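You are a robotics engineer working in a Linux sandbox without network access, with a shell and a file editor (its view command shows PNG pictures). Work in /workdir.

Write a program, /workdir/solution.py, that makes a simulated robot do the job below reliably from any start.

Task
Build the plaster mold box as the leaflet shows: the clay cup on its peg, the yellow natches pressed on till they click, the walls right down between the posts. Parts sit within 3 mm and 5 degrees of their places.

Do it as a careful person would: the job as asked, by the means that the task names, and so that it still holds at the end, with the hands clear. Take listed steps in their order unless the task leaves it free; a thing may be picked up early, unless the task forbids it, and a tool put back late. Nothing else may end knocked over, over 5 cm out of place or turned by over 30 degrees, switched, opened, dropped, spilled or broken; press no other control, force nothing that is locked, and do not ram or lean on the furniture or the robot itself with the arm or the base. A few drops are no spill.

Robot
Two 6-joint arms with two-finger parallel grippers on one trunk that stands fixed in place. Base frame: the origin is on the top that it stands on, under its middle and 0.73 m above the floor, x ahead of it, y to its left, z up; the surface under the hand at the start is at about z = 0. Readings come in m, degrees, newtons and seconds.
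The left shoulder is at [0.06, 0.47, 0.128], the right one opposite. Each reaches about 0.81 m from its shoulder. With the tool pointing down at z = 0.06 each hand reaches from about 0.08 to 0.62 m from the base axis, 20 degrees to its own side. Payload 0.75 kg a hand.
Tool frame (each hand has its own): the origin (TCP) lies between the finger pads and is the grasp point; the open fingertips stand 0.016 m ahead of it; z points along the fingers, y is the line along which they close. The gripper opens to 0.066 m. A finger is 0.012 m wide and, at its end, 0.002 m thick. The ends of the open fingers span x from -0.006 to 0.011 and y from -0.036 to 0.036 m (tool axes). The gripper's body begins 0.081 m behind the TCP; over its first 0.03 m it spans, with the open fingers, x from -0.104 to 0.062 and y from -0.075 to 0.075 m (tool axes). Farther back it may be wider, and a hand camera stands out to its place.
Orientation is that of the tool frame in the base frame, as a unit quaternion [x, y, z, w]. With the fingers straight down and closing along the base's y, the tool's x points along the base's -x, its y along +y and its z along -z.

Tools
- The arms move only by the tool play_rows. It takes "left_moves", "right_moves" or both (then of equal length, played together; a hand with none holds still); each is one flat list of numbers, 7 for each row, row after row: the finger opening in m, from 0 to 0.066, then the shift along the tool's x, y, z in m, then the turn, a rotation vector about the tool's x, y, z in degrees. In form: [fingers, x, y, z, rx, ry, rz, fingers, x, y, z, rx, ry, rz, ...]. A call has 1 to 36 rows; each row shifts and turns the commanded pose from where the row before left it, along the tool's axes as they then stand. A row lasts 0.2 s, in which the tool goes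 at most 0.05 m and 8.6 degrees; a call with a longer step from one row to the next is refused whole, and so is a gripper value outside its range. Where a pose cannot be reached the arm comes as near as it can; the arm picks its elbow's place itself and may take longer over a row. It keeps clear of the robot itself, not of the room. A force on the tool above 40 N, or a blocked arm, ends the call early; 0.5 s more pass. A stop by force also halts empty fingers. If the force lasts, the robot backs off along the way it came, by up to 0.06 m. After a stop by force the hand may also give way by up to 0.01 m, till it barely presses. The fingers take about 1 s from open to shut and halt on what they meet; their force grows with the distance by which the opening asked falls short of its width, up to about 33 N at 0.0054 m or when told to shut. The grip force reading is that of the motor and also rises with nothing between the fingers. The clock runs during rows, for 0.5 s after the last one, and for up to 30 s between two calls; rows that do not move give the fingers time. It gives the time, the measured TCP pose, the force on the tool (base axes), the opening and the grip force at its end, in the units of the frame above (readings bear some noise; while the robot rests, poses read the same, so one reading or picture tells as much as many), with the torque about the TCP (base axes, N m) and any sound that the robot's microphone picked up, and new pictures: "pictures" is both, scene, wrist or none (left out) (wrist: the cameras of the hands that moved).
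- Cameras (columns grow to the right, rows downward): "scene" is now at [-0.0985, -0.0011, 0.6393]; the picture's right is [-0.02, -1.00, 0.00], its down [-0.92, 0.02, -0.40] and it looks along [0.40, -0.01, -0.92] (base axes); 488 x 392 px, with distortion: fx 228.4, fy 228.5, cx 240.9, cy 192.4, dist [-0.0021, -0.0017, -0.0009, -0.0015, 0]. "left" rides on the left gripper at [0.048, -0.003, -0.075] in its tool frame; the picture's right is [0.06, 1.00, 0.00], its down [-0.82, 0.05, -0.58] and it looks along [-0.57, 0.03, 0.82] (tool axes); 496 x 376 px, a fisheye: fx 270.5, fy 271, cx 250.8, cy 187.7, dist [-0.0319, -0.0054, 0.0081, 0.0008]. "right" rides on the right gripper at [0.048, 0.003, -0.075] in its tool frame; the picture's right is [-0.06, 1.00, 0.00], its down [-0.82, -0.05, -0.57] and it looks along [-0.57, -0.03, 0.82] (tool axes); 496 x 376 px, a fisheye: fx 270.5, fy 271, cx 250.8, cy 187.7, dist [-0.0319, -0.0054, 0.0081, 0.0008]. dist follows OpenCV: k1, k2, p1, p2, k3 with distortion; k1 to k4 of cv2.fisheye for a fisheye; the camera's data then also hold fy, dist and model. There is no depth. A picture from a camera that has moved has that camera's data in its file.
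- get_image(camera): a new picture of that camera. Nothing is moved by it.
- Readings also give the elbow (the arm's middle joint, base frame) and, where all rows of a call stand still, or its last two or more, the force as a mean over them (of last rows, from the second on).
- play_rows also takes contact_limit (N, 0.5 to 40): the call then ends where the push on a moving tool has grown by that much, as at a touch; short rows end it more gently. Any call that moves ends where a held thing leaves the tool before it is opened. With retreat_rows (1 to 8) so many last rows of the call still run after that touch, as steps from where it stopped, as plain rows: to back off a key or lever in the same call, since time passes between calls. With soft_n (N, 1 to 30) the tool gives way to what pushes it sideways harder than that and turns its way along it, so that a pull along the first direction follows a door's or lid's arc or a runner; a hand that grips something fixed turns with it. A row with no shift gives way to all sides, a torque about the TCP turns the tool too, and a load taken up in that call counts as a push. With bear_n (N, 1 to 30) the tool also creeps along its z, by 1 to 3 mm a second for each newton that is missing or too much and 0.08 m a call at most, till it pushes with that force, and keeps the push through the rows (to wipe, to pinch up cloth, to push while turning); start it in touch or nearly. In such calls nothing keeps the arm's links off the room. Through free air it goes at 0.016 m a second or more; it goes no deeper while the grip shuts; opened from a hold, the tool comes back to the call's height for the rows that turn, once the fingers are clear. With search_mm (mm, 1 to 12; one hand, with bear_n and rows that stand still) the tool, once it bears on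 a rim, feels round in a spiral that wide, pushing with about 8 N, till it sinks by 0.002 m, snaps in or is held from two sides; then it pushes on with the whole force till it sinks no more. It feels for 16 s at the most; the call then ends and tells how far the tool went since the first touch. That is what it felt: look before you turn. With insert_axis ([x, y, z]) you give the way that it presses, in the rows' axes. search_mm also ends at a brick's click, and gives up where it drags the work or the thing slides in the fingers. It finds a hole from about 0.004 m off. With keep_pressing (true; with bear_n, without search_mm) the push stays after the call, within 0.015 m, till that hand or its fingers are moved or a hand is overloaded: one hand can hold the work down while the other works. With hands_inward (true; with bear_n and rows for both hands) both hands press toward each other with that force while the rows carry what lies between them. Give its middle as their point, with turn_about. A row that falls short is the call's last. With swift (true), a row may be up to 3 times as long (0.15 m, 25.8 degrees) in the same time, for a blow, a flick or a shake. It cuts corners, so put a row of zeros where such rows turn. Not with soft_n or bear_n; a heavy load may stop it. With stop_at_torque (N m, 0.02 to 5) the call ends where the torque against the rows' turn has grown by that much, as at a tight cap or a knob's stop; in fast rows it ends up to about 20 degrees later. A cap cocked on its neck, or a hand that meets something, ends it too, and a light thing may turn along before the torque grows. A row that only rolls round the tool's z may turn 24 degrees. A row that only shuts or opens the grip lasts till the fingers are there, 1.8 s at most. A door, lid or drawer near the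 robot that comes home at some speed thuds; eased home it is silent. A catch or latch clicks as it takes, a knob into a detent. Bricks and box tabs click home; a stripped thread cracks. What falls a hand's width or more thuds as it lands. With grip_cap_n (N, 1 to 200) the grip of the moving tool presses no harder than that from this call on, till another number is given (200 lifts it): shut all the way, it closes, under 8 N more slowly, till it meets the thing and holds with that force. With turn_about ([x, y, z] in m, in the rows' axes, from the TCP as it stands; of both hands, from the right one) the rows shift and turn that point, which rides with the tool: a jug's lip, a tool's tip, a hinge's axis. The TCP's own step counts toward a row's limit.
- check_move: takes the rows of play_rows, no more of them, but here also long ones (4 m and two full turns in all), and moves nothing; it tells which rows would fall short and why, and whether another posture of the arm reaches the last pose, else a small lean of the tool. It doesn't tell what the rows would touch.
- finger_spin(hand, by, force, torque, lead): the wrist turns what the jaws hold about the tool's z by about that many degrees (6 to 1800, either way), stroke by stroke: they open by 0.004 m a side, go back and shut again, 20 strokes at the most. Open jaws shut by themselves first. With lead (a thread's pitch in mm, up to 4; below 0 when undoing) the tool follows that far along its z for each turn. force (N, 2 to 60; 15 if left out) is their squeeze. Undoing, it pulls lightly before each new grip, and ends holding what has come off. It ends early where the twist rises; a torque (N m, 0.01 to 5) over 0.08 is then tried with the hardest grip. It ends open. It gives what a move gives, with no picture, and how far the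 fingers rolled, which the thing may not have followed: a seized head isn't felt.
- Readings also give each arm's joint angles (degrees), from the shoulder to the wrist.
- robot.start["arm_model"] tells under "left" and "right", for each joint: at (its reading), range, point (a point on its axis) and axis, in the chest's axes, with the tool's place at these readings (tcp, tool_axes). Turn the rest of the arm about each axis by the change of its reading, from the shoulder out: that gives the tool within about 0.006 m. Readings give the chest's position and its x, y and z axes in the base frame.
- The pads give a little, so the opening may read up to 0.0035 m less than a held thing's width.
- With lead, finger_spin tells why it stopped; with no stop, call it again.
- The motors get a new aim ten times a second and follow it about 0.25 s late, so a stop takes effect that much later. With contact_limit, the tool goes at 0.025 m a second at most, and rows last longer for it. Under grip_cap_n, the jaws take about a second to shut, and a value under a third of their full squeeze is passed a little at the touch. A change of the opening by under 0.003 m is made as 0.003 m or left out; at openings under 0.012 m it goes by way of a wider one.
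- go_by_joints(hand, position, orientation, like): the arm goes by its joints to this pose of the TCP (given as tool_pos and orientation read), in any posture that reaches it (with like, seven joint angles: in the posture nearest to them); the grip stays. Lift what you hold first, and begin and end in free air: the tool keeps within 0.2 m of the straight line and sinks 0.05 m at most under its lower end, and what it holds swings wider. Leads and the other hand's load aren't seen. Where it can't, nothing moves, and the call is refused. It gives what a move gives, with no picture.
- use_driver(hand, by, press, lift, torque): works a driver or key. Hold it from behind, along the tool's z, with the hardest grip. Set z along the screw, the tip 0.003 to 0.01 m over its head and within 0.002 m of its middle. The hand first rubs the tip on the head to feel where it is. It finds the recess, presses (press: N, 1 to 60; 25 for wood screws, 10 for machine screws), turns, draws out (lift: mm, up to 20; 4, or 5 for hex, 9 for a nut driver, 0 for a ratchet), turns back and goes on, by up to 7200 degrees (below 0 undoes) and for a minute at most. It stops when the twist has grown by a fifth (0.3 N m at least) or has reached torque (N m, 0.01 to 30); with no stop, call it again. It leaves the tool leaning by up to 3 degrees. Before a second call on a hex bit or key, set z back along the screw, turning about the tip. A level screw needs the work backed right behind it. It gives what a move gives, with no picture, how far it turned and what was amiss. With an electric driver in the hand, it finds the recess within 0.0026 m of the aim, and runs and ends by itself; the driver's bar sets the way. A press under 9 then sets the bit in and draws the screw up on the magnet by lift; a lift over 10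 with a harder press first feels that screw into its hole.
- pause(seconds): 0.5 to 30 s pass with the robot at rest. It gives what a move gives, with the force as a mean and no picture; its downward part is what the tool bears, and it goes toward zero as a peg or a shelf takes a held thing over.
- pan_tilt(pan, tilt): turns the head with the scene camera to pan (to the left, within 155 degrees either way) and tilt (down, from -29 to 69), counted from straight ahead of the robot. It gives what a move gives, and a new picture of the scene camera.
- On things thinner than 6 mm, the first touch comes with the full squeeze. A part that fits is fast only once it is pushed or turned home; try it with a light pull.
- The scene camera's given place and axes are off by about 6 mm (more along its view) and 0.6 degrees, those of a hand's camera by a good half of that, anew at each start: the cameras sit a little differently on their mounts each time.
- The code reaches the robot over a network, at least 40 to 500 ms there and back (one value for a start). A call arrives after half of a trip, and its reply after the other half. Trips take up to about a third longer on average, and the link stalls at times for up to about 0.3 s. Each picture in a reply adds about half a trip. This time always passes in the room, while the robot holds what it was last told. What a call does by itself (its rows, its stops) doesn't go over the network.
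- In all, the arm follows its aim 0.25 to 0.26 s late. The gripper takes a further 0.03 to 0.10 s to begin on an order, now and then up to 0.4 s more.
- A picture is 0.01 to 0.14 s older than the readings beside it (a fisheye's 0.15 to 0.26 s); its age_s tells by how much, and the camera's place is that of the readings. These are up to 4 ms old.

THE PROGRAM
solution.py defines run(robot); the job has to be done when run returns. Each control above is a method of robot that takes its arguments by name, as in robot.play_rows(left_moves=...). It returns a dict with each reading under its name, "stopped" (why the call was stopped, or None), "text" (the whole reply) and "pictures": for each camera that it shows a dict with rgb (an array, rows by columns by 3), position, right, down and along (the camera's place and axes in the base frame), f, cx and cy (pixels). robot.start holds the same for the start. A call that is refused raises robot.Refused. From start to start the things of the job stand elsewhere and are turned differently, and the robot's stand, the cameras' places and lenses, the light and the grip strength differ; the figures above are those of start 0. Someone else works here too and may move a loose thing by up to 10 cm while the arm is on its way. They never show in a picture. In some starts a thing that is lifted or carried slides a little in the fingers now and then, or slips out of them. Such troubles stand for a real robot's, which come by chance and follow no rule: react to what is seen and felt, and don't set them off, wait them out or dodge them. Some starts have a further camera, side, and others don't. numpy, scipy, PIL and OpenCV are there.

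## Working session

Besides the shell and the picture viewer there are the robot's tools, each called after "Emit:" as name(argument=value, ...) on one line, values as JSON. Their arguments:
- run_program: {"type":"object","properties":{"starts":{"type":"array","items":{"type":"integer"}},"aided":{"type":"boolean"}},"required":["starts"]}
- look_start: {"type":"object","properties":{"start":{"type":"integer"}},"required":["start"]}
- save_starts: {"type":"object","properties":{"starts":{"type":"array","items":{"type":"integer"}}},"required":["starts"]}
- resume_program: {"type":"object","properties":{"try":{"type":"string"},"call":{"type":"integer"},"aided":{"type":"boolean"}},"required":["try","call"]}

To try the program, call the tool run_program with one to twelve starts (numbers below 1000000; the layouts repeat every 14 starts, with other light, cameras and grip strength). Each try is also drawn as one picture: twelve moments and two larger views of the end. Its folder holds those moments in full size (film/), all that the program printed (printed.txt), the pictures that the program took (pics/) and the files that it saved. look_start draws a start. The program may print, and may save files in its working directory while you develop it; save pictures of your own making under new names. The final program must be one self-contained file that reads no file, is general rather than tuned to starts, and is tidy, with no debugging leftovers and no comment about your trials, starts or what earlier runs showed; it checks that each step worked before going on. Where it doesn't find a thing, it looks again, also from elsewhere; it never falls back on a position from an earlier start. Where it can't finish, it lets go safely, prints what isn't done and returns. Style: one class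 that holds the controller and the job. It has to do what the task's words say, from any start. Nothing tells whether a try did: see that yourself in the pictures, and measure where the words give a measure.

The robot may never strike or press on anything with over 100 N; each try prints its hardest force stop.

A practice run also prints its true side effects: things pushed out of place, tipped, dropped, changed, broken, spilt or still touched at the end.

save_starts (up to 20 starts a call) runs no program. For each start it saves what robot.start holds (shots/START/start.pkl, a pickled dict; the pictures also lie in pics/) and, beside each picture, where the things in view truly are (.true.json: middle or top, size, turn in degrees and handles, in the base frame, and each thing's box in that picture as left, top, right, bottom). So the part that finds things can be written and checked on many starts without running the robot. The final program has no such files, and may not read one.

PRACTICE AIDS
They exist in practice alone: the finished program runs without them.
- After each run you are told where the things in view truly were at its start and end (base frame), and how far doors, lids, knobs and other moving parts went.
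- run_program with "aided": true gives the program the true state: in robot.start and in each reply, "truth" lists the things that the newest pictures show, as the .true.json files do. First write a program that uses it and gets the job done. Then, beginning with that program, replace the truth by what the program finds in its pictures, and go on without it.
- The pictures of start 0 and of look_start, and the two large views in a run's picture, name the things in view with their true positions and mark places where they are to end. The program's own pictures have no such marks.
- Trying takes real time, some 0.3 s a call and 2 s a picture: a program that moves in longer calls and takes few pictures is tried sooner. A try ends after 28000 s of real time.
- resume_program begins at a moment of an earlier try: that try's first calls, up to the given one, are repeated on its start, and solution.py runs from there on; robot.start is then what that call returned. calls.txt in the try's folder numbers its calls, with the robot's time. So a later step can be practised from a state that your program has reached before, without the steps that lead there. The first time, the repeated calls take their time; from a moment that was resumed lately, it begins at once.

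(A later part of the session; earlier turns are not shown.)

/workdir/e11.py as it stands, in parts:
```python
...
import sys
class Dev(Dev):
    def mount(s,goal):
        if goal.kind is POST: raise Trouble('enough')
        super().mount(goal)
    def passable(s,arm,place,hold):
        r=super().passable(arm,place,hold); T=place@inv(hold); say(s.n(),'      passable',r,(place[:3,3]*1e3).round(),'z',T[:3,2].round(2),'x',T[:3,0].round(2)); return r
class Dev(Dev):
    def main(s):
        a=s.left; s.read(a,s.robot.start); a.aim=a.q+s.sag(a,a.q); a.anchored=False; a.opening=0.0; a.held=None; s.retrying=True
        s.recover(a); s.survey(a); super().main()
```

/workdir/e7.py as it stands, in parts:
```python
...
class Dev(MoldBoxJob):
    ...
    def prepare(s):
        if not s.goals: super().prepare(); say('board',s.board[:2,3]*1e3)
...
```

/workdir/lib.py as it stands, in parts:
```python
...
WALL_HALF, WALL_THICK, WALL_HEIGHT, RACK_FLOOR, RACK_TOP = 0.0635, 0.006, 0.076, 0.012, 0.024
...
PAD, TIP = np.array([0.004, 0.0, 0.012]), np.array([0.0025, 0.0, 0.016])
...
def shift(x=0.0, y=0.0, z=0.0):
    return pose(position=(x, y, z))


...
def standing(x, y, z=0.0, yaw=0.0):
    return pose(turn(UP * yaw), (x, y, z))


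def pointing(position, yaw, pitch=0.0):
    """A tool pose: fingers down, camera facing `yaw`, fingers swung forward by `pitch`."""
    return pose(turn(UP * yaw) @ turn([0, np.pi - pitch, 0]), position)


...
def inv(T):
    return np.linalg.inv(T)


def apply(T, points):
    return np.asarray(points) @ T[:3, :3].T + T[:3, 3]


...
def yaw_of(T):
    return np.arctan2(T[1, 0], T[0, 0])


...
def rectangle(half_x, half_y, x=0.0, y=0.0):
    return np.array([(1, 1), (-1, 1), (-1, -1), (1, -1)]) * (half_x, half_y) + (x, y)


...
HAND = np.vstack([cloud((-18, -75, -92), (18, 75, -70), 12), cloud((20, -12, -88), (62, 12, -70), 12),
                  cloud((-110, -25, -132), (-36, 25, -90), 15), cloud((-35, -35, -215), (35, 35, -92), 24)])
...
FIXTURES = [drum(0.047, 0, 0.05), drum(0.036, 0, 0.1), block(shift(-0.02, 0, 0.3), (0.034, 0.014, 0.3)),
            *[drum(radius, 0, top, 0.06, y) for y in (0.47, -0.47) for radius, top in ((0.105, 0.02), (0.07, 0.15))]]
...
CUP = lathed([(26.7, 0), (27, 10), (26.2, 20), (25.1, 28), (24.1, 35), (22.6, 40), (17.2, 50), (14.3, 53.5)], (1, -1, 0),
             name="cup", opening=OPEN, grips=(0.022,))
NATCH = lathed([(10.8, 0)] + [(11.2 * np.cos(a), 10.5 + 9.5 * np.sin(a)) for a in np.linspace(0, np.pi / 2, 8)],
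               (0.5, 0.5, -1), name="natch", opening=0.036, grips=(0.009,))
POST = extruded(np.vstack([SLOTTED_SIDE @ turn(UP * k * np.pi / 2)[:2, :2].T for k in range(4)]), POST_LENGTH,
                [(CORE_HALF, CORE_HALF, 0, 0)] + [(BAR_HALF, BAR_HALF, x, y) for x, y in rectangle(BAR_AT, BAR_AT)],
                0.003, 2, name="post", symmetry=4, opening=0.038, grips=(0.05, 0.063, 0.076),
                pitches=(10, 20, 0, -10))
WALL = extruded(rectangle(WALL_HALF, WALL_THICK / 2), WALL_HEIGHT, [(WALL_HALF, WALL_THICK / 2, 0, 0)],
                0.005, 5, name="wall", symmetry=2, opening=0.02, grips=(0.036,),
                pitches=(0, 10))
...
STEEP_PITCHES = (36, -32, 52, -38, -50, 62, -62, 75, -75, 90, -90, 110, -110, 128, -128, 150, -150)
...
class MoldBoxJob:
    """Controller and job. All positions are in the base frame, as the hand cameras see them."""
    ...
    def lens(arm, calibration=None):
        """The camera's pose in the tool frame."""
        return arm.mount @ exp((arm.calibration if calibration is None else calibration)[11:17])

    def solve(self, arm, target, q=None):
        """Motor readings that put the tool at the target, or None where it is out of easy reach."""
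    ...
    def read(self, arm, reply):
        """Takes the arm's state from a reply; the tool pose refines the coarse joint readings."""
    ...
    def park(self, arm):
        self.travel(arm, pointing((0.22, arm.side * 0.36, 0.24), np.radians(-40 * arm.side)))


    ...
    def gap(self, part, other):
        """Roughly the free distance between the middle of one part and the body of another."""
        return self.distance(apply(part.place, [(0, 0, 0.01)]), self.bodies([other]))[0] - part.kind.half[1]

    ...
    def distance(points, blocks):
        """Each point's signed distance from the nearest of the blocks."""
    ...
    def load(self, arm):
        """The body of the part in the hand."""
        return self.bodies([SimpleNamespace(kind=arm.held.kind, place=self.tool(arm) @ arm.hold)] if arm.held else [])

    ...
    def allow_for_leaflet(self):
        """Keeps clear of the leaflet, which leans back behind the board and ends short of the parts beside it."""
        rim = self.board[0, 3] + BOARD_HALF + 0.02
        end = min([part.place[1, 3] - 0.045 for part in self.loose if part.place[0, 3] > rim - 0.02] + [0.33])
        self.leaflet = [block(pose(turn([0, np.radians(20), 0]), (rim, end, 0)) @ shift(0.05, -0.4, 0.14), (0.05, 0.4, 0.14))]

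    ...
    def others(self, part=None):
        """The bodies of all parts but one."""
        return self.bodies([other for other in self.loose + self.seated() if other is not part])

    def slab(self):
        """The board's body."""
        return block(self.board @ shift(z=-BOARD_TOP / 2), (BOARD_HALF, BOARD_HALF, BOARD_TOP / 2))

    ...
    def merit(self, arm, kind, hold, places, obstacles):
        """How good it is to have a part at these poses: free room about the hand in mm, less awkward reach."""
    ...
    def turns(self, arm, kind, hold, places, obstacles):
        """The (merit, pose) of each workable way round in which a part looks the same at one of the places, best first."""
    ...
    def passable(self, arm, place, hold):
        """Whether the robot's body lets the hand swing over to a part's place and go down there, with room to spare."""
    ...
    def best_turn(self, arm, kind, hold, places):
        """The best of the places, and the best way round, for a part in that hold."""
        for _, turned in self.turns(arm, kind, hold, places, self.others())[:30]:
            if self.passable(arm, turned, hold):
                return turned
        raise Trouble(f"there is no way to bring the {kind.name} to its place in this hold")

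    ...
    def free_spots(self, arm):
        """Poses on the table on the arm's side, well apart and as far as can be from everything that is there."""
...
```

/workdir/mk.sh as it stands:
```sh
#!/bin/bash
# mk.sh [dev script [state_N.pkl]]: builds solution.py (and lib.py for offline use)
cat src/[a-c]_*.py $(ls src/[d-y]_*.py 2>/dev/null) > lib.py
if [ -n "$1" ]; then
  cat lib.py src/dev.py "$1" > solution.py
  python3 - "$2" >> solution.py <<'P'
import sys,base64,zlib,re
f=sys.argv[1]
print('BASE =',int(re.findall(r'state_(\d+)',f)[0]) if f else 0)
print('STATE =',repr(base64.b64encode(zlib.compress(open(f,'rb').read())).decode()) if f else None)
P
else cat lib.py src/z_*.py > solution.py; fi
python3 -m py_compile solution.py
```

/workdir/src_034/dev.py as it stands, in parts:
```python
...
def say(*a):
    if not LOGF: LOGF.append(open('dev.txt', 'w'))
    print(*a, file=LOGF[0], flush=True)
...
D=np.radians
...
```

```bash
cd /workdir && cat > t57.py <<'E'
import json,glob,numpy as np,re
np.set_printoptions(precision=0,suppress=True,linewidth=200)
L={}
for s in range(14):
    T={}
    for f in glob.glob(f'shots/{s}/**/*.true.json',recursive=True):
        d=json.load(open(f)); d=d if isinstance(d,list) else d.get('things',d)
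        for t in d: T[(t['name'],tuple(t.get('centre') or t.get('middle')))]=t
    L[s]=T
out={}
for s,T in L.items():
    g=lambda n:[(*np.array(c[:2]).tolist(),T[(k,c)].get('yaw')) for k,c in T if k==n]
    out[s]=dict(cup=g('clay cup model'),natch=g('yellow natch'),post=g('corner post'),rack=g('wall rack'),board=g('mold board'))
    o=out[s]; P=[(k,np.array(p[:2])) for k in('cup','natch','post') for p in o[k]]
    d=lambda a,b:min([np.linalg.norm(p-q) for k,p in P for l,q in P if k==a and l==b and p is not q]+[9])*1e3
    print(s,len(P),'cn %.0f cp %.0f nn %.0f np %.0f pp %.0f'%(d('cup','natch'),d('cup','post'),d('natch','natch'),d('natch','post'),d('post','post')),'shoulder %.0f'%(min(np.linalg.norm(p-(0.06,0.47)) for k,p in P)*1e3),'mast %.0f'%(min(np.linalg.norm(p) for k,p in P)*1e3),'miny post %.0f'%(min(p[1] for k,p in P if k=='post')*1e3),o['rack'],o['board'])
json.dump(out,open('layouts.json','w'))
E
python3 t57.py
```

```text
0 8 cn 71 cp 89 nn 68 np 84 pp 52 shoulder 158 mast 210 miny post 127 [(0.148, -0.261, -90.0)] []
1 8 cn 115 cp 153 nn 164 np 69 pp 47 shoulder 126 mast 159 miny post 132 [(0.148, -0.262, -88.0)] [(0.174, -0.017, -90.0)]
2 8 cn 107 cp 175 nn 82 np 81 pp 55 shoulder 137 mast 191 miny post 119 [(0.195, -0.249, -89.0)] []
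3 8 cn 68 cp 195 nn 87 np 109 pp 54 shoulder 142 mast 148 miny post 142 [(0.101, -0.257, -80.0)] []
4 8 cn 87 cp 145 nn 58 np 85 pp 65 shoulder 171 mast 148 miny post 152 [(0.222, -0.283, -59.0)] []
5 6 cn 233 cp 111 nn 9000 np 148 pp 74 shoulder 175 mast 189 miny post 134 [(0.065, -0.252, -105.0)] []
6 8 cn 120 cp 99 nn 42 np 63 pp 113 shoulder 127 mast 231 miny post 172 [(0.175, -0.287, -73.0)] [(0.174, 0.033, -90.0)]
7 8 cn 119 cp 177 nn 79 np 57 pp 67 shoulder 134 mast 115 miny post 125 [(0.168, -0.267, -101.0)] []
8 6 cn 132 cp 144 nn 9000 np 48 pp 83 shoulder 231 mast 229 miny post 169 [(0.183, -0.276, -110.0)] [(0.174, 0.033, -90.0)]
9 8 cn 108 cp 120 nn 58 np 70 pp 102 shoulder 136 mast 199 miny post 125 [(0.235, -0.29, -93.0)] []
10 8 cn 121 cp 163 nn 86 np 53 pp 73 shoulder 174 mast 190 miny post 159 [(0.171, -0.274, -58.0)] []
11 7 cn 188 cp 150 nn 96 np 69 pp 125 shoulder 167 mast 148 miny post 131 [(0.118, -0.251, -69.0)] []
12 8 cn 109 cp 120 nn 141 np 59 pp 52 shoulder 156 mast 200 miny post 209 [(0.151, -0.269, -127.0)] []
13 7 cn 180 cp 217 nn 69 np 67 pp 79 shoulder 200 mast 115 miny post 138 [(0.189, -0.28, -86.0)] [(0.174, -0.017, -90.0)]
```

```bash
cd /workdir && python3 - <<'E'
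import json
L=json.load(open('layouts.json'))
pool={k:[[round(c,3) for c in p[:2]] for o in L.values() for p in o[k]] for k in('cup','natch','post','rack')}
pool['natch']+=[[0.012,0.261],[-0.014,0.334],[0.06,0.293],[0.032,0.347],[0.075,0.336]]
open('e12.py','w').write(open('e7.py').read()+'POOL='+repr(pool)+'''
class Dev(Dev):
    def choose(s,*a): return MoldBoxJob.choose(s,*a)
    def layout(s,rng):
        while True:
            P=[]
            for kind,n in ((CUP,1),(NATCH,3),(POST,4)):
                for _ in range(n):
                    for _ in range(200):
                        p=np.array(POOL[kind.name][rng.integers(len(POOL[kind.name]))])+rng.normal(0,0.022,2)
                        if np.linalg.norm(p-(0.06,0.47))<0.124 or np.linalg.norm(p)<0.113 or p[0]<-0.03 or p[0]>0.375 or p[1]>0.44: continue
                        if np.linalg.norm(np.maximum(np.abs(p-s.board[:2,3])-0.1,0))<kind.half[0]+0.018: continue
                        if p[0]>0.28 and p[1]<0.15: continue
                        if any(np.linalg.norm(p-o.place[:2,3])<kind.half[0]+o.kind.half[0]+(0.02 if kind is o.kind else 0.025) for o in P): continue
                        P.append(SimpleNamespace(kind=kind,place=standing(*p,0,rng.uniform(0,6.28)*(kind is POST)))); break
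            if len(P)==8: break
        while True:
            c=np.array([rng.uniform(0.05,0.25),rng.uniform(-0.3,-0.24)]); yaw=D(rng.uniform(-40,40))
            W=[SimpleNamespace(kind=WALL,place=standing(*c,RACK_FLOOR,yaw)@shift(y=k*0.046)) for k in(-1.5,-0.5,0.5,1.5)]
            corners=apply(standing(*c,0,yaw),np.c_[rectangle(0.07,0.095),np.zeros(4)])[:,:2]
            if corners[:,1].max()<s.board[1,3]-0.115 and np.linalg.norm(corners-(0.06,-0.47),axis=1).min()>0.105: return P,W
    def main(s):
        s.prepare(); s.park(s.left); s.park(s.right)
        rng=np.random.default_rng(int(abs(s.board[0,3])*1e9)%100000); bad=0; re=0
        for trial in range(NTRIALS):
            P,W=s.layout(rng); s.loose=P; s.allow_for_leaflet(); s.loose=P+W
            desc=[(p.kind.name,*(p.place[:2,3]*1e3).round().astype(int).tolist(),round(np.degrees(yaw_of(p.place)))) for p in P+W[:1]]
            for g in s.goals: g.done=False
            notes=[]; n0=s.n()
            for g in s.goals:
                arm=s.right if g.kind is WALL else s.left
                target=g if g.name!='left wall' else s.goals[9]
                for attempt in range(7):
                    parts=[p for p in s.loose if p.kind is g.kind]
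                    c=s.choose(arm,parts,[target.place],g.kind.pitches)
                    if c or g.kind is WALL: break
                    spots=s.free_spots(arm)
                    way=[p for p in s.loose if p.kind is POST and any(0<s.gap(q,p)<0.1 for q in parts)]
                    r=s.choose(arm,parts,spots,STEEP_PITCHES); how='steep'
                    if not r: r=s.choose(arm,way,spots,POST.pitches); how='post'
                    if not r: break
                    notes.append((g.name,how,(r[0].place[:2,3]*1e3).round().tolist()))
                    s.loose=[p for p in s.loose if p is not r[0]]
                    r[0].place=s.best_turn(arm,r[0].kind,r[2],spots); s.loose.append(r[0])
                if not c:
                    notes.append(('FAIL',g.name,[(p.place[:2,3]*1e3).round().tolist() for p in parts])); bad+=1; break
                s.loose=[p for p in s.loose if p is not c[0]]; g.done=True
            re+=bool(notes)
            say('TRIAL',trial,s.n()-n0,notes,desc if notes else '')
        print('bad',bad,'rearranged',re)
NTRIALS=40
''')
E
./mk.sh e12.py
```

```text
(no output)
```

Emit:
run_program(starts=[70,68], aided=true)

```text
start 70: the program ran to its end; ended at 1046 s after 1015 calls; force stops 0; side effects: none; picture: runs/036_start70/film.png
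truly, at the start (base frame, m): clay cup model middle [0.124, 0.169, 0.027], turned -74.0 degrees; corner post middle [0.254, 0.139, 0.049], turned -51.0 degrees; corner post middle [0.203, 0.127, 0.049], turned -87.0 degrees; corner post middle [0.243, 0.249, 0.049], turned -60.0 degrees; corner post middle [0.204, 0.299, 0.049], turned -111.0 degrees; cottle wall middle [0.148, -0.192, 0.05], turned 0.0 degrees; cottle wall middle [0.148, -0.238, 0.05], turned 0.0 degrees; cottle wall middle [0.148, -0.284, 0.05], turned 0.0 degrees; cottle wall middle [0.148, -0.33, 0.05], turned 0.0 degrees; yellow natch middle [0.148, 0.236, 0.01], turned 90.0 degrees; yellow natch middle [0.08, 0.313, 0.01], turned 88.0 degrees; totem leaflet middle [0.275, -0.751, 0.133], turned 0.0 degrees; wall rack middle [0.148, -0.261, 0.012], turned -90.0 degrees; glaze jar middle [0.645, -0.72, 0.053], turned 14.0 degrees; mold box leaflet middle [0.396, -0.089, 0.133], turned -88.0 degrees
truly, at the end (base frame, m): clay cup model middle [0.124, 0.169, 0.027], turned -74.0 degrees; corner post middle [0.254, 0.139, 0.049], turned -51.0 degrees; corner post middle [0.203, 0.127, 0.049], turned -87.0 degrees; corner post middle [0.243, 0.249, 0.049], turned -60.0 degrees; corner post middle [0.204, 0.299, 0.049], turned -111.0 degrees; cottle wall middle [0.148, -0.192, 0.05], turned 0.0 degrees; cottle wall middle [0.148, -0.238, 0.05], turned 0.0 degrees; cottle wall middle [0.148, -0.284, 0.05], turned 0.0 degrees; cottle wall middle [0.148, -0.33, 0.05], turned 0.0 degrees; yellow natch middle [0.047, 0.253, 0.01], turned 85.0 degrees; yellow natch middle [0.148, 0.236, 0.01], turned 90.0 degrees; yellow natch middle [0.08, 0.313, 0.01], turned 88.0 degrees; wall rack middle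 [0.148, -0.261, 0.012], turned -90.0 degrees; mold box leaflet middle [0.396, -0.089, 0.133], turned -88.0 degrees; mold board middle [0.174, -0.017, 0.02], turned -90.0 degrees; totem leaflet middle [0.275, -0.751, 0.133], turned 0.0 degrees
bad 15 rearranged 15

start 68: the program ran to its end; ended at 844 s after 1038 calls; force stops 0; side effects: none; picture: runs/036_start68/film.png
truly, at the start (base frame, m): clay cup model middle [0.13, 0.201, 0.027], turned -102.0 degrees; corner post middle [0.25, 0.209, 0.049], turned -114.0 degrees; corner post middle [0.241, 0.26, 0.049], turned -114.0 degrees; corner post middle [0.213, 0.348, 0.049], turned -96.0 degrees; corner post middle [0.32, 0.43, 0.049], turned -68.0 degrees; cottle wall middle [0.192, -0.214, 0.05], turned -37.0 degrees; cottle wall middle [0.165, -0.251, 0.05], turned -37.0 degrees; cottle wall middle [0.137, -0.287, 0.05], turned -37.0 degrees; cottle wall middle [0.109, -0.324, 0.05], turned -37.0 degrees; yellow natch middle [0.021, 0.199, 0.01], turned 93.0 degrees; yellow natch middle [0.154, 0.345, 0.01], turned 102.0 degrees; yellow natch middle [-0.02, 0.334, 0.01], turned 123.0 degrees; totem leaflet middle [0.275, -0.701, 0.133], turned 0.0 degrees; glaze jar middle [0.645, -0.67, 0.053], turned 14.0 degrees; wall rack middle [0.151, -0.269, 0.012], turned -127.0 degrees; mold box leaflet middle [0.411, 0.106, 0.133], turned -90.0 degrees
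truly, at the end (base frame, m): clay cup model middle [0.13, 0.201, 0.027], turned -102.0 degrees; corner post middle [0.25, 0.209, 0.049], turned -114.0 degrees; corner post middle [0.241, 0.26, 0.049], turned -114.0 degrees; corner post middle [0.213, 0.348, 0.049], turned -96.0 degrees; corner post middle [0.32, 0.43, 0.049], turned -68.0 degrees; cottle wall middle [0.192, -0.214, 0.05], turned -37.0 degrees; cottle wall middle [0.165, -0.251, 0.05], turned -37.0 degrees; cottle wall middle [0.137, -0.287, 0.05], turned -37.0 degrees; cottle wall middle [0.109, -0.324, 0.05], turned -37.0 degrees; yellow natch middle [0.021, 0.199, 0.01], turned 93.0 degrees; yellow natch middle [0.154, 0.345, 0.01], turned 102.0 degrees; yellow natch middle [-0.02, 0.334, 0.01], turned 123.0 degrees; wall rack middle [0.151, -0.269, 0.012], turned -127.0 degrees; mold box leaflet middle [0.411, 0.106, 0.133], turned -90.0 degrees; totem leaflet middle [0.275, -0.701, 0.133], turned 0.0 degrees; mold board middle [0.174, 0.033, 0.02], turned -90.0 degrees
bad 7 rearranged 8
```

```bash
cd /workdir && for s in 70 68; do echo == $s; grep "TRIAL" runs/036_start$s/dev.txt | grep -v "\[\] $" | sed -e "s/'//g" -e "s/\.0//g" | cut -c1-360; done
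```

```text
== 70
TRIAL 0 28 [(FAIL, right wall, [[130, -328]])] [(cup, 138, 194, 0), (natch, -6, 358, 0), (natch, 38, 344, 0), (natch, 5, 316, 0), (post, 300, 241, 112), (post, 106, 320, 67), (post, 325, 173, -118), (post, 208, 244, -10), (wall, 130, -328, -16)]
TRIAL 1 22 [(FAIL, right wall, [[76, -334]])] [(cup, -26, 154, 0), (natch, 67, 323, 0), (natch, 98, 129, 0), (natch, 8, 313, 0), (post, 339, 358, 91), (post, 197, 146, -110), (post, 221, 225, -26), (post, 268, 272, -18), (wall, 76, -334, 7)]
TRIAL 3 22 [(FAIL, right wall, [[120, -341]])] [(cup, 92, 191, 0), (natch, 196, 215, 0), (natch, 10, 350, 0), (natch, 93, 322, 0), (post, 238, 267, 97), (post, 375, 338, 22), (post, 250, 139, 131), (post, 352, 428, -138), (wall, 120, -341, -29)]
TRIAL 6 23 [(FAIL, right wall, [[128, -342]])] [(cup, -17, 157, 0), (natch, 13, 274, 0), (natch, 75, 321, 0), (natch, 156, 347, 0), (post, 209, 200, -40), (post, 157, 130, 31), (post, 184, 263, 122), (post, 220, 155, 93), (wall, 128, -342, -34)]
TRIAL 9 22 [(FAIL, right wall, [[79, -352]])] [(cup, 119, 162, 0), (natch, 93, 305, 0), (natch, 46, 274, 0), (natch, 196, 315, 0), (post, 194, 115, -178), (post, 372, 292, -97), (post, 298, 203, 178), (post, 263, 119, 118), (wall, 79, -352, -8)]
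TRIAL 10 23 [(FAIL, right wall, [[95, -338]])] [(cup, 136, 175, 0), (natch, 35, 303, 0), (natch, 184, 293, 0), (natch, -10, 184, 0), (post, 276, 169, -87), (post, 145, 359, -42), (post, 224, 185, 75), (post, 246, 348, 128), (wall, 95, -338, -30)]
TRIAL 13 23 [(FAIL, right wall, [[149, -358]])] [(cup, -5, 142, 0), (natch, 110, 210, 0), (natch, 163, 340, 0), (natch, 81, 316, 0), (post, 273, 195, 177), (post, 324, 199, 39), (post, 249, 144, -82), (post, 284, 310, -116), (wall, 149, -358, -29)]
TRIAL 15 24 [(FAIL, right wall, [[77, -328]])] [(cup, 177, 199, 0), (natch, 20, 253, 0), (natch, 163, 384, 0), (natch, 39, 197, 0), (post, 369, 183, -25), (post, 144, 307, -133), (post, 257, 226, 86), (post, 227, 337, 89), (wall, 77, -328, -2)]
TRIAL 17 22 [(FAIL, right wall, [[104, -355]])] [(cup, 140, 151, 0), (natch, 117, 321, 0), (natch, 24, 298, 0), (natch, 80, 276, 0), (post, 248, 130, -131), (post, 241, 283, -141), (post, 204, 324, -118), (post, 357, 301, 166), (wall, 104, -355, -14)]
TRIAL 19 22 [(FAIL, right wall, [[110, -359]])] [(cup, 81, 172, 0), (natch, 162, 334, 0), (natch, 53, 246, 0), (natch, 107, 321, 0), (post, 202, 135, -126), (post, 233, 277, -101), (post, 227, 333, -8), (post, 334, 277, -106), (wall, 110, -359, -15)]
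TRIAL 22 23 [(FAIL, right wall, [[96, -324]])] [(cup, 142, 172, 0), (natch, 41, 344, 0), (natch, -14, 347, 0), (natch, 218, 430, 0), (post, 177, 256, -88), (post, 236, 278, -35), (post, 137, 279, -174), (post, 204, 143, 17), (wall, 96, -324, 2)]
TRIAL 26 23 [(FAIL, right wall, [[88, -327]])] [(cup, 22, 147, 0), (natch, 105, 129, 0), (natch, 171, 412, 0), (natch, 31, 225, 0), (post, 238, 230, 42), (post, 281, 247, 110), (post, 317, 343, 166), (post, 178, 220, 15), (wall, 88, -327, 2)]
TRIAL 28 22 [(FAIL, right wall, [[75, -352]])] [(cup, 65, 273, 0), (natch, -8, 320, 0), (natch, 183, 287, 0), (natch, -19, 194, 0), (post, 256, 129, 125), (post, 156, 245, 171), (post, 223, 180, 42), (post, 121, 149, 68), (wall, 75, -352, 0)]
TRIAL 33 26 [(FAIL, right wall, [[44, -331]])] [(cup, 154, 193, 0), (natch, -4, 336, 0), (natch, 149, 349, 0), (natch, 138, 289, 0), (post, 309, 342, -21), (post, 274, 166, -71), (post, 201, 367, -67), (post, 330, 200, -134), (wall, 44, -331, -10)]
TRIAL 39 23 [(FAIL, right wall, [[126, -345]])] [(cup, 72, 226, 0), (natch, 157, 288, 0), (natch, 164, 351, 0), (natch, 6, 322, 0), (post, 218, 232, -59), (post, 172, 221, 69), (post, 202, 309, -61), (post, 284, 171, -94), (wall, 126, -345, -37)]
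== 68
TRIAL 1 23 [(FAIL, right wall, [[97, -341]])] [(cup, 58, 247, 0), (natch, 208, 290, 0), (natch, 168, 361, 0), (natch, 5, 197, 0), (post, 237, 214, -137), (post, 264, 257, 23), (post, 298, 290, 8), (post, 357, 358, -3), (wall, 97, -341, -27)]
TRIAL 5 45 [(natch 3, steep, [189, 423])] [(cup, 175, 245, 0), (natch, 189, 423, 0), (natch, 32, 298, 0), (natch, 72, 315, 0), (post, 216, 365, 109), (post, 332, 337, 48), (post, 250, 251, -170), (post, 271, 316, -49), (wall, 197, -327, 2)]
TRIAL 10 23 [(FAIL, right wall, [[55, -338]])] [(cup, 143, 224, 0), (natch, 0, 248, 0), (natch, 191, 323, 0), (natch, 69, 293, 0), (post, 304, 304, -174), (post, 212, 262, 108), (post, 227, 363, 80), (post, 282, 188, -103), (wall, 55, -338, -10)]
TRIAL 13 32 [(FAIL, right wall, [[97, -323]])] [(cup, 10, 139, 0), (natch, 26, 346, 0), (natch, 35, 274, 0), (natch, 185, 347, 0), (post, 127, 312, -116), (post, 324, 332, 142), (post, 308, 188, -143), (post, 319, 285, -73), (wall, 97, -323, -15)]
TRIAL 21 23 [(FAIL, right wall, [[55, -344]])] [(cup, 58, 243, 0), (natch, -13, 289, 0), (natch, 192, 224, 0), (natch, 47, 323, 0), (post, 368, 175, 162), (post, 173, 408, 46), (post, 180, 361, -98), (post, 334, 401, 32), (wall, 55, -344, -2)]
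TRIAL 23 23 [(FAIL, right wall, [[99, -335]])] [(cup, -21, 130, 0), (natch, 4, 277, 0), (natch, 189, 209, 0), (natch, 135, 235, 0), (post, 300, 176, 68), (post, 359, 284, 132), (post, 236, 296, -56), (post, 232, 237, 10), (wall, 99, -335, -25)]
TRIAL 25 22 [(FAIL, right wall, [[119, -359]])] [(cup, 42, 198, 0), (natch, 14, 284, 0), (natch, 139, 221, 0), (natch, 170, 310, 0), (post, 325, 173, 75), (post, 219, 214, 87), (post, 345, 425, -132), (post, 225, 364, 12), (wall, 119, -359, -27)]
TRIAL 33 26 [(FAIL, right wall, [[77, -324]])] [(cup, 20, 189, 0), (natch, 78, 337, 0), (natch, 169, 283, 0), (natch, 223, 223, 0), (post, 268, 286, -104), (post, 367, 266, 88), (post, 331, 335, 19), (post, 282, 423, 85), (wall, 77, -324, -1)]
```

```bash
cd /workdir && cat e7.py > e13.py && cat >> e13.py <<'E'
class Dev(Dev):
    def main(s):
        s.prepare(); s.park(s.left); s.park(s.right); arm=s.right
        for g in s.goals: g.done=g.kind is not WALL
        aside=max(WALL.half[0]+PAD[0]+0.008-s.lens(arm)[0,3],0); say('aside',aside)
        holds={(h,p):shift(*PAD)@inv(pointing((-aside,0,h),0,D(p))) for h in(0.036,0.05) for p in(0,10,-10,20,-20,30)}
        s.loose=[]
        for name in('far wall','near wall','right wall'):
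            g=next(g for g in s.goals if g.name==name); row=[]
            for k,hold in holds.items():
                T=s.turns(arm,WALL,hold,[g.place],s.others())
                row.append('%d/%d:%s'%(k[0]*1e3,k[1],''.join('Y' if s.passable(arm,t,hold) else 'n' for m,t in T)))
            say(name,' '.join(row))
        for x,y,yaw in [(47,-319,-15),(113,-325,10),(109,-324,-37),(130,-328,-16),(76,-334,7),(120,-341,-29),(77,-328,-2),(96,-324,2),(44,-331,-10),(97,-323,-15),(149,-358,-29),(55,-344,-2),(110,-359,-15)]:
            row=[]
            for k,hold in holds.items():
                r=''
                for a in(0,np.pi):
                    P=standing(x/1e3,y/1e3,RACK_FLOOR,D(yaw)+a); T=P@inv(hold)
                    q=s.solve(arm,T); b=s.distance(apply(T,HAND),FIXTURES).min()
                    m=s.merit(arm,WALL,hold,[P],[s.slab()])
                    r+='-' if q is None else ('Y' if np.isfinite(m) else 'y%d'%(b*1e3)) if s.passable(arm,P,hold) else 'n' if np.isfinite(m) else '.'
                row.append('%d/%d:%s'%(k[0]*1e3,k[1],r))
            say(x,y,yaw,round(np.hypot(x-60,y+470)),' '.join(row))
E
./mk.sh e13.py
```

```text
(no output)
```

Emit:
run_program(starts=[70], aided=true)

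```text
start 70: the program ran to its end; ended at 240 s after 379 calls; force stops 0; side effects: none; picture: runs/037_start70/film.png
truly, at the start (base frame, m): clay cup model middle [0.124, 0.169, 0.027], turned -74.0 degrees; corner post middle [0.254, 0.139, 0.049], turned -51.0 degrees; corner post middle [0.203, 0.127, 0.049], turned -87.0 degrees; corner post middle [0.243, 0.249, 0.049], turned -60.0 degrees; corner post middle [0.204, 0.299, 0.049], turned -111.0 degrees; cottle wall middle [0.148, -0.192, 0.05], turned 0.0 degrees; cottle wall middle [0.148, -0.238, 0.05], turned 0.0 degrees; cottle wall middle [0.148, -0.284, 0.05], turned 0.0 degrees; cottle wall middle [0.148, -0.33, 0.05], turned 0.0 degrees; yellow natch middle [0.148, 0.236, 0.01], turned 90.0 degrees; yellow natch middle [0.08, 0.313, 0.01], turned 88.0 degrees; totem leaflet middle [0.275, -0.751, 0.133], turned 0.0 degrees; wall rack middle [0.148, -0.261, 0.012], turned -90.0 degrees; glaze jar middle [0.645, -0.72, 0.053], turned 14.0 degrees; mold box leaflet middle [0.396, -0.089, 0.133], turned -88.0 degrees
truly, at the end (base frame, m): clay cup model middle [0.124, 0.169, 0.027], turned -74.0 degrees; corner post middle [0.254, 0.139, 0.049], turned -51.0 degrees; corner post middle [0.203, 0.127, 0.049], turned -87.0 degrees; corner post middle [0.243, 0.249, 0.049], turned -60.0 degrees; corner post middle [0.204, 0.299, 0.049], turned -111.0 degrees; cottle wall middle [0.148, -0.192, 0.05], turned 0.0 degrees; cottle wall middle [0.148, -0.238, 0.05], turned 0.0 degrees; cottle wall middle [0.148, -0.284, 0.05], turned 0.0 degrees; cottle wall middle [0.148, -0.33, 0.05], turned 0.0 degrees; yellow natch middle [0.047, 0.253, 0.01], turned 85.0 degrees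; yellow natch middle [0.148, 0.236, 0.01], turned 90.0 degrees; yellow natch middle [0.08, 0.313, 0.01], turned 88.0 degrees; wall rack middle [0.148, -0.261, 0.012], turned -90.0 degrees; mold box leaflet middle [0.396, -0.089, 0.133], turned -88.0 degrees; mold board middle [0.174, -0.017, 0.02], turned -90.0 degrees; totem leaflet middle [0.275, -0.751, 0.133], turned 0.0 degrees
```

```bash
cd /workdir && tail -18 runs/037_start70/dev.txt
```

```text
board [172.46 -17.63]
aside 0.029722340762493873
far wall 36/0:YY 36/10: 36/-10:YY 36/20: 36/-20:YY 36/30: 50/0:YY 50/10:Y 50/-10:YY 50/20: 50/-20:YY 50/30:
near wall 36/0:Y 36/10: 36/-10:Y 36/20: 36/-20:Y 36/30: 50/0:Y 50/10:Y 50/-10:Y 50/20: 50/-20:Y 50/30:
right wall 36/0:YY 36/10: 36/-10:YY 36/20: 36/-20:YY 36/30: 50/0:YY 50/10:YY 50/-10:YY 50/20: 50/-20:YY 50/30:
47 -319 -15 152 36/0:n. 36/10:n. 36/-10:nn 36/20:Y. 36/-20:nn 36/30:Y. 50/0:Y. 50/10:Y. 50/-10:nn 50/20:Y. 50/-20:nn 50/30:Y.
113 -325 10 154 36/0:.Y 36/10:.Y 36/-10:nY 36/20:.Y 36/-20:nn 36/30:.Y 50/0:.Y 50/10:.Y 50/-10:nY 50/20:.Y 50/-20:nY 50/30:.Y
109 -324 -37 154 36/0:Yn 36/10:Yn 36/-10:nn 36/20:Yn 36/-20:nn 36/30:Yn 50/0:Yn 50/10:Yn 50/-10:Yn 50/20:Yn 50/-20:Yn 50/30:Yn
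130 -328 -16 158 36/0:nn 36/10:nn 36/-10:nn 36/20:nY 36/-20:nn 36/30:nY 50/0:YY 50/10:YY 50/-10:YY 50/20:YY 50/-20:nY 50/30:YY
76 -334 7 137 36/0:.. 36/10:.n 36/-10:.. 36/20:.n 36/-20:.. 36/30:.n 50/0:.. 50/10:.n 50/-10:.. 50/20:.n 50/-20:.. 50/30:.n
120 -341 -29 142 36/0:.. 36/10:n. 36/-10:.. 36/20:nn 36/-20:.. 36/30:nn 50/0:.. 50/10:n. 50/-10:.. 50/20:nn 50/-20:.. 50/30:nn
77 -328 -2 143 36/0:.. 36/10:.n 36/-10:.. 36/20:nn 36/-20:.. 36/30:nn 50/0:.. 50/10:.n 50/-10:.. 50/20:nn 50/-20:.. 50/30:nn
96 -324 2 150 36/0:.n 36/10:.Y 36/-10:.n 36/20:.Y 36/-20:nn 36/30:.Y 50/0:.Y 50/10:.Y 50/-10:.Y 50/20:.Y 50/-20:nY 50/30:.Y
44 -331 -10 140 36/0:n. 36/10:n. 36/-10:.. 36/20:n. 36/-20:.. 36/30:n. 50/0:n. 50/10:n. 50/-10:.. 50/20:n. 50/-20:.. 50/30:n.
97 -323 -15 152 36/0:nn 36/10:nn 36/-10:nn 36/20:nn 36/-20:nn 36/30:nn 50/0:nn 50/10:Yn 50/-10:nn 50/20:Yn 50/-20:nn 50/30:Yn
149 -358 -29 143 36/0:.n 36/10:.n 36/-10:.. 36/20:.n 36/-20:.. 36/30:nn 50/0:.n 50/10:.n 50/-10:.. 50/20:.n 50/-20:.. 50/30:nn
55 -344 -2 126 36/0:.. 36/10:.. 36/-10:.. 36/20:.. 36/-20:.. 36/30:n. 50/0:.. 50/10:.. 50/-10:.. 50/20:.. 50/-20:.. 50/30:n.
110 -359 -15 122 36/0:.. 36/10:.. 36/-10:.. 36/20:.n 36/-20:.. 36/30:.n 50/0:.. 50/10:.. 50/-10:.. 50/20:.n 50/-20:.. 50/30:.n
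```

```bash
cd /workdir && ls && wc -l src/*.py && cat mk.sh && cat ed.py
```

```text
__pycache__
cache.py
e1.py
e10.py
e11.py
e12.py
e13.py
e2.py
e3.py
e4.py
e5.py
e6.py
e7.py
e8.py
e9.py
ed.py
fits.pkl
he.pkl
hs.py
kin0.py
layouts.json
lib.py
lib019.py
mk.sh
mont.py
off.py
pics
plot.py
rep.sh
runs
shots
solution.py
src
src_016
src_019
src_020
src_034
start0
t1.py
t10.py
t10b.py
t11.py
t12.py
t13.py
t14.py
t15.py
t16.py
t17.py
t18.py
t19.py
t2.py
t20.py
t21.py
t22.py
t23.py
t24.py
t25.py
t26.py
t27.py
t28.py
t29.py
t3.py
t30.py
t31.py
t32.py
t33.py
t34.py
t35.py
t36.py
t37.py
t38.py
t39.py
t4.py
t40.py
t41.py
t42.py
t43.py
t44.py
t45.py
t46.py
t47.py
t48.py
t49.py
t5.py
t50.py
t51.py
t52.py
t53.py
t54.py
t55.py
t56.py
t57.py
t6.py
t7.py
t8.py
t9.py
v
vis0.py
xlib.py
  222 src/a_head.py
  229 src/b_kin.py
  234 src/c_see.py
  201 src/d_parts.py
   41 src/dev.py
  194 src/e_plan.py
  417 src/f_job.py
    4 src/z_run.py
 1542 total
#!/bin/bash
# mk.sh [dev script [state_N.pkl]]: builds solution.py (and lib.py for offline use)
cat src/[a-c]_*.py $(ls src/[d-y]_*.py 2>/dev/null) > lib.py
if [ -n "$1" ]; then
  cat lib.py src/dev.py "$1" > solution.py
  python3 - "$2" >> solution.py <<'P'
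import sys,base64,zlib,re
f=sys.argv[1]
print('BASE =',int(re.findall(r'state_(\d+)',f)[0]) if f else 0)
print('STATE =',repr(base64.b64encode(zlib.compress(open(f,'rb').read())).decode()) if f else None)
P
else cat lib.py src/z_*.py > solution.py; fi
python3 -m py_compile solution.py
def sub(p,a,b,c=1):
    p=p if '.' in p else __import__('glob').glob(f'src/{p}_*.py')[0]
    s=open(p).read(); assert a in s,(p,a); open(p,'w').write(s.replace(a,b) if c==0 else s.replace(a,b,c))
def between(p,a,b,new):
    p=p if '.' in p else __import__('glob').glob(f'src/{p}_*.py')[0]
    s=open(p).read(); i=s.index(a); j=s.index(b,i) if b else len(s); open(p,'w').write(s[:i]+new+s[j:])
```

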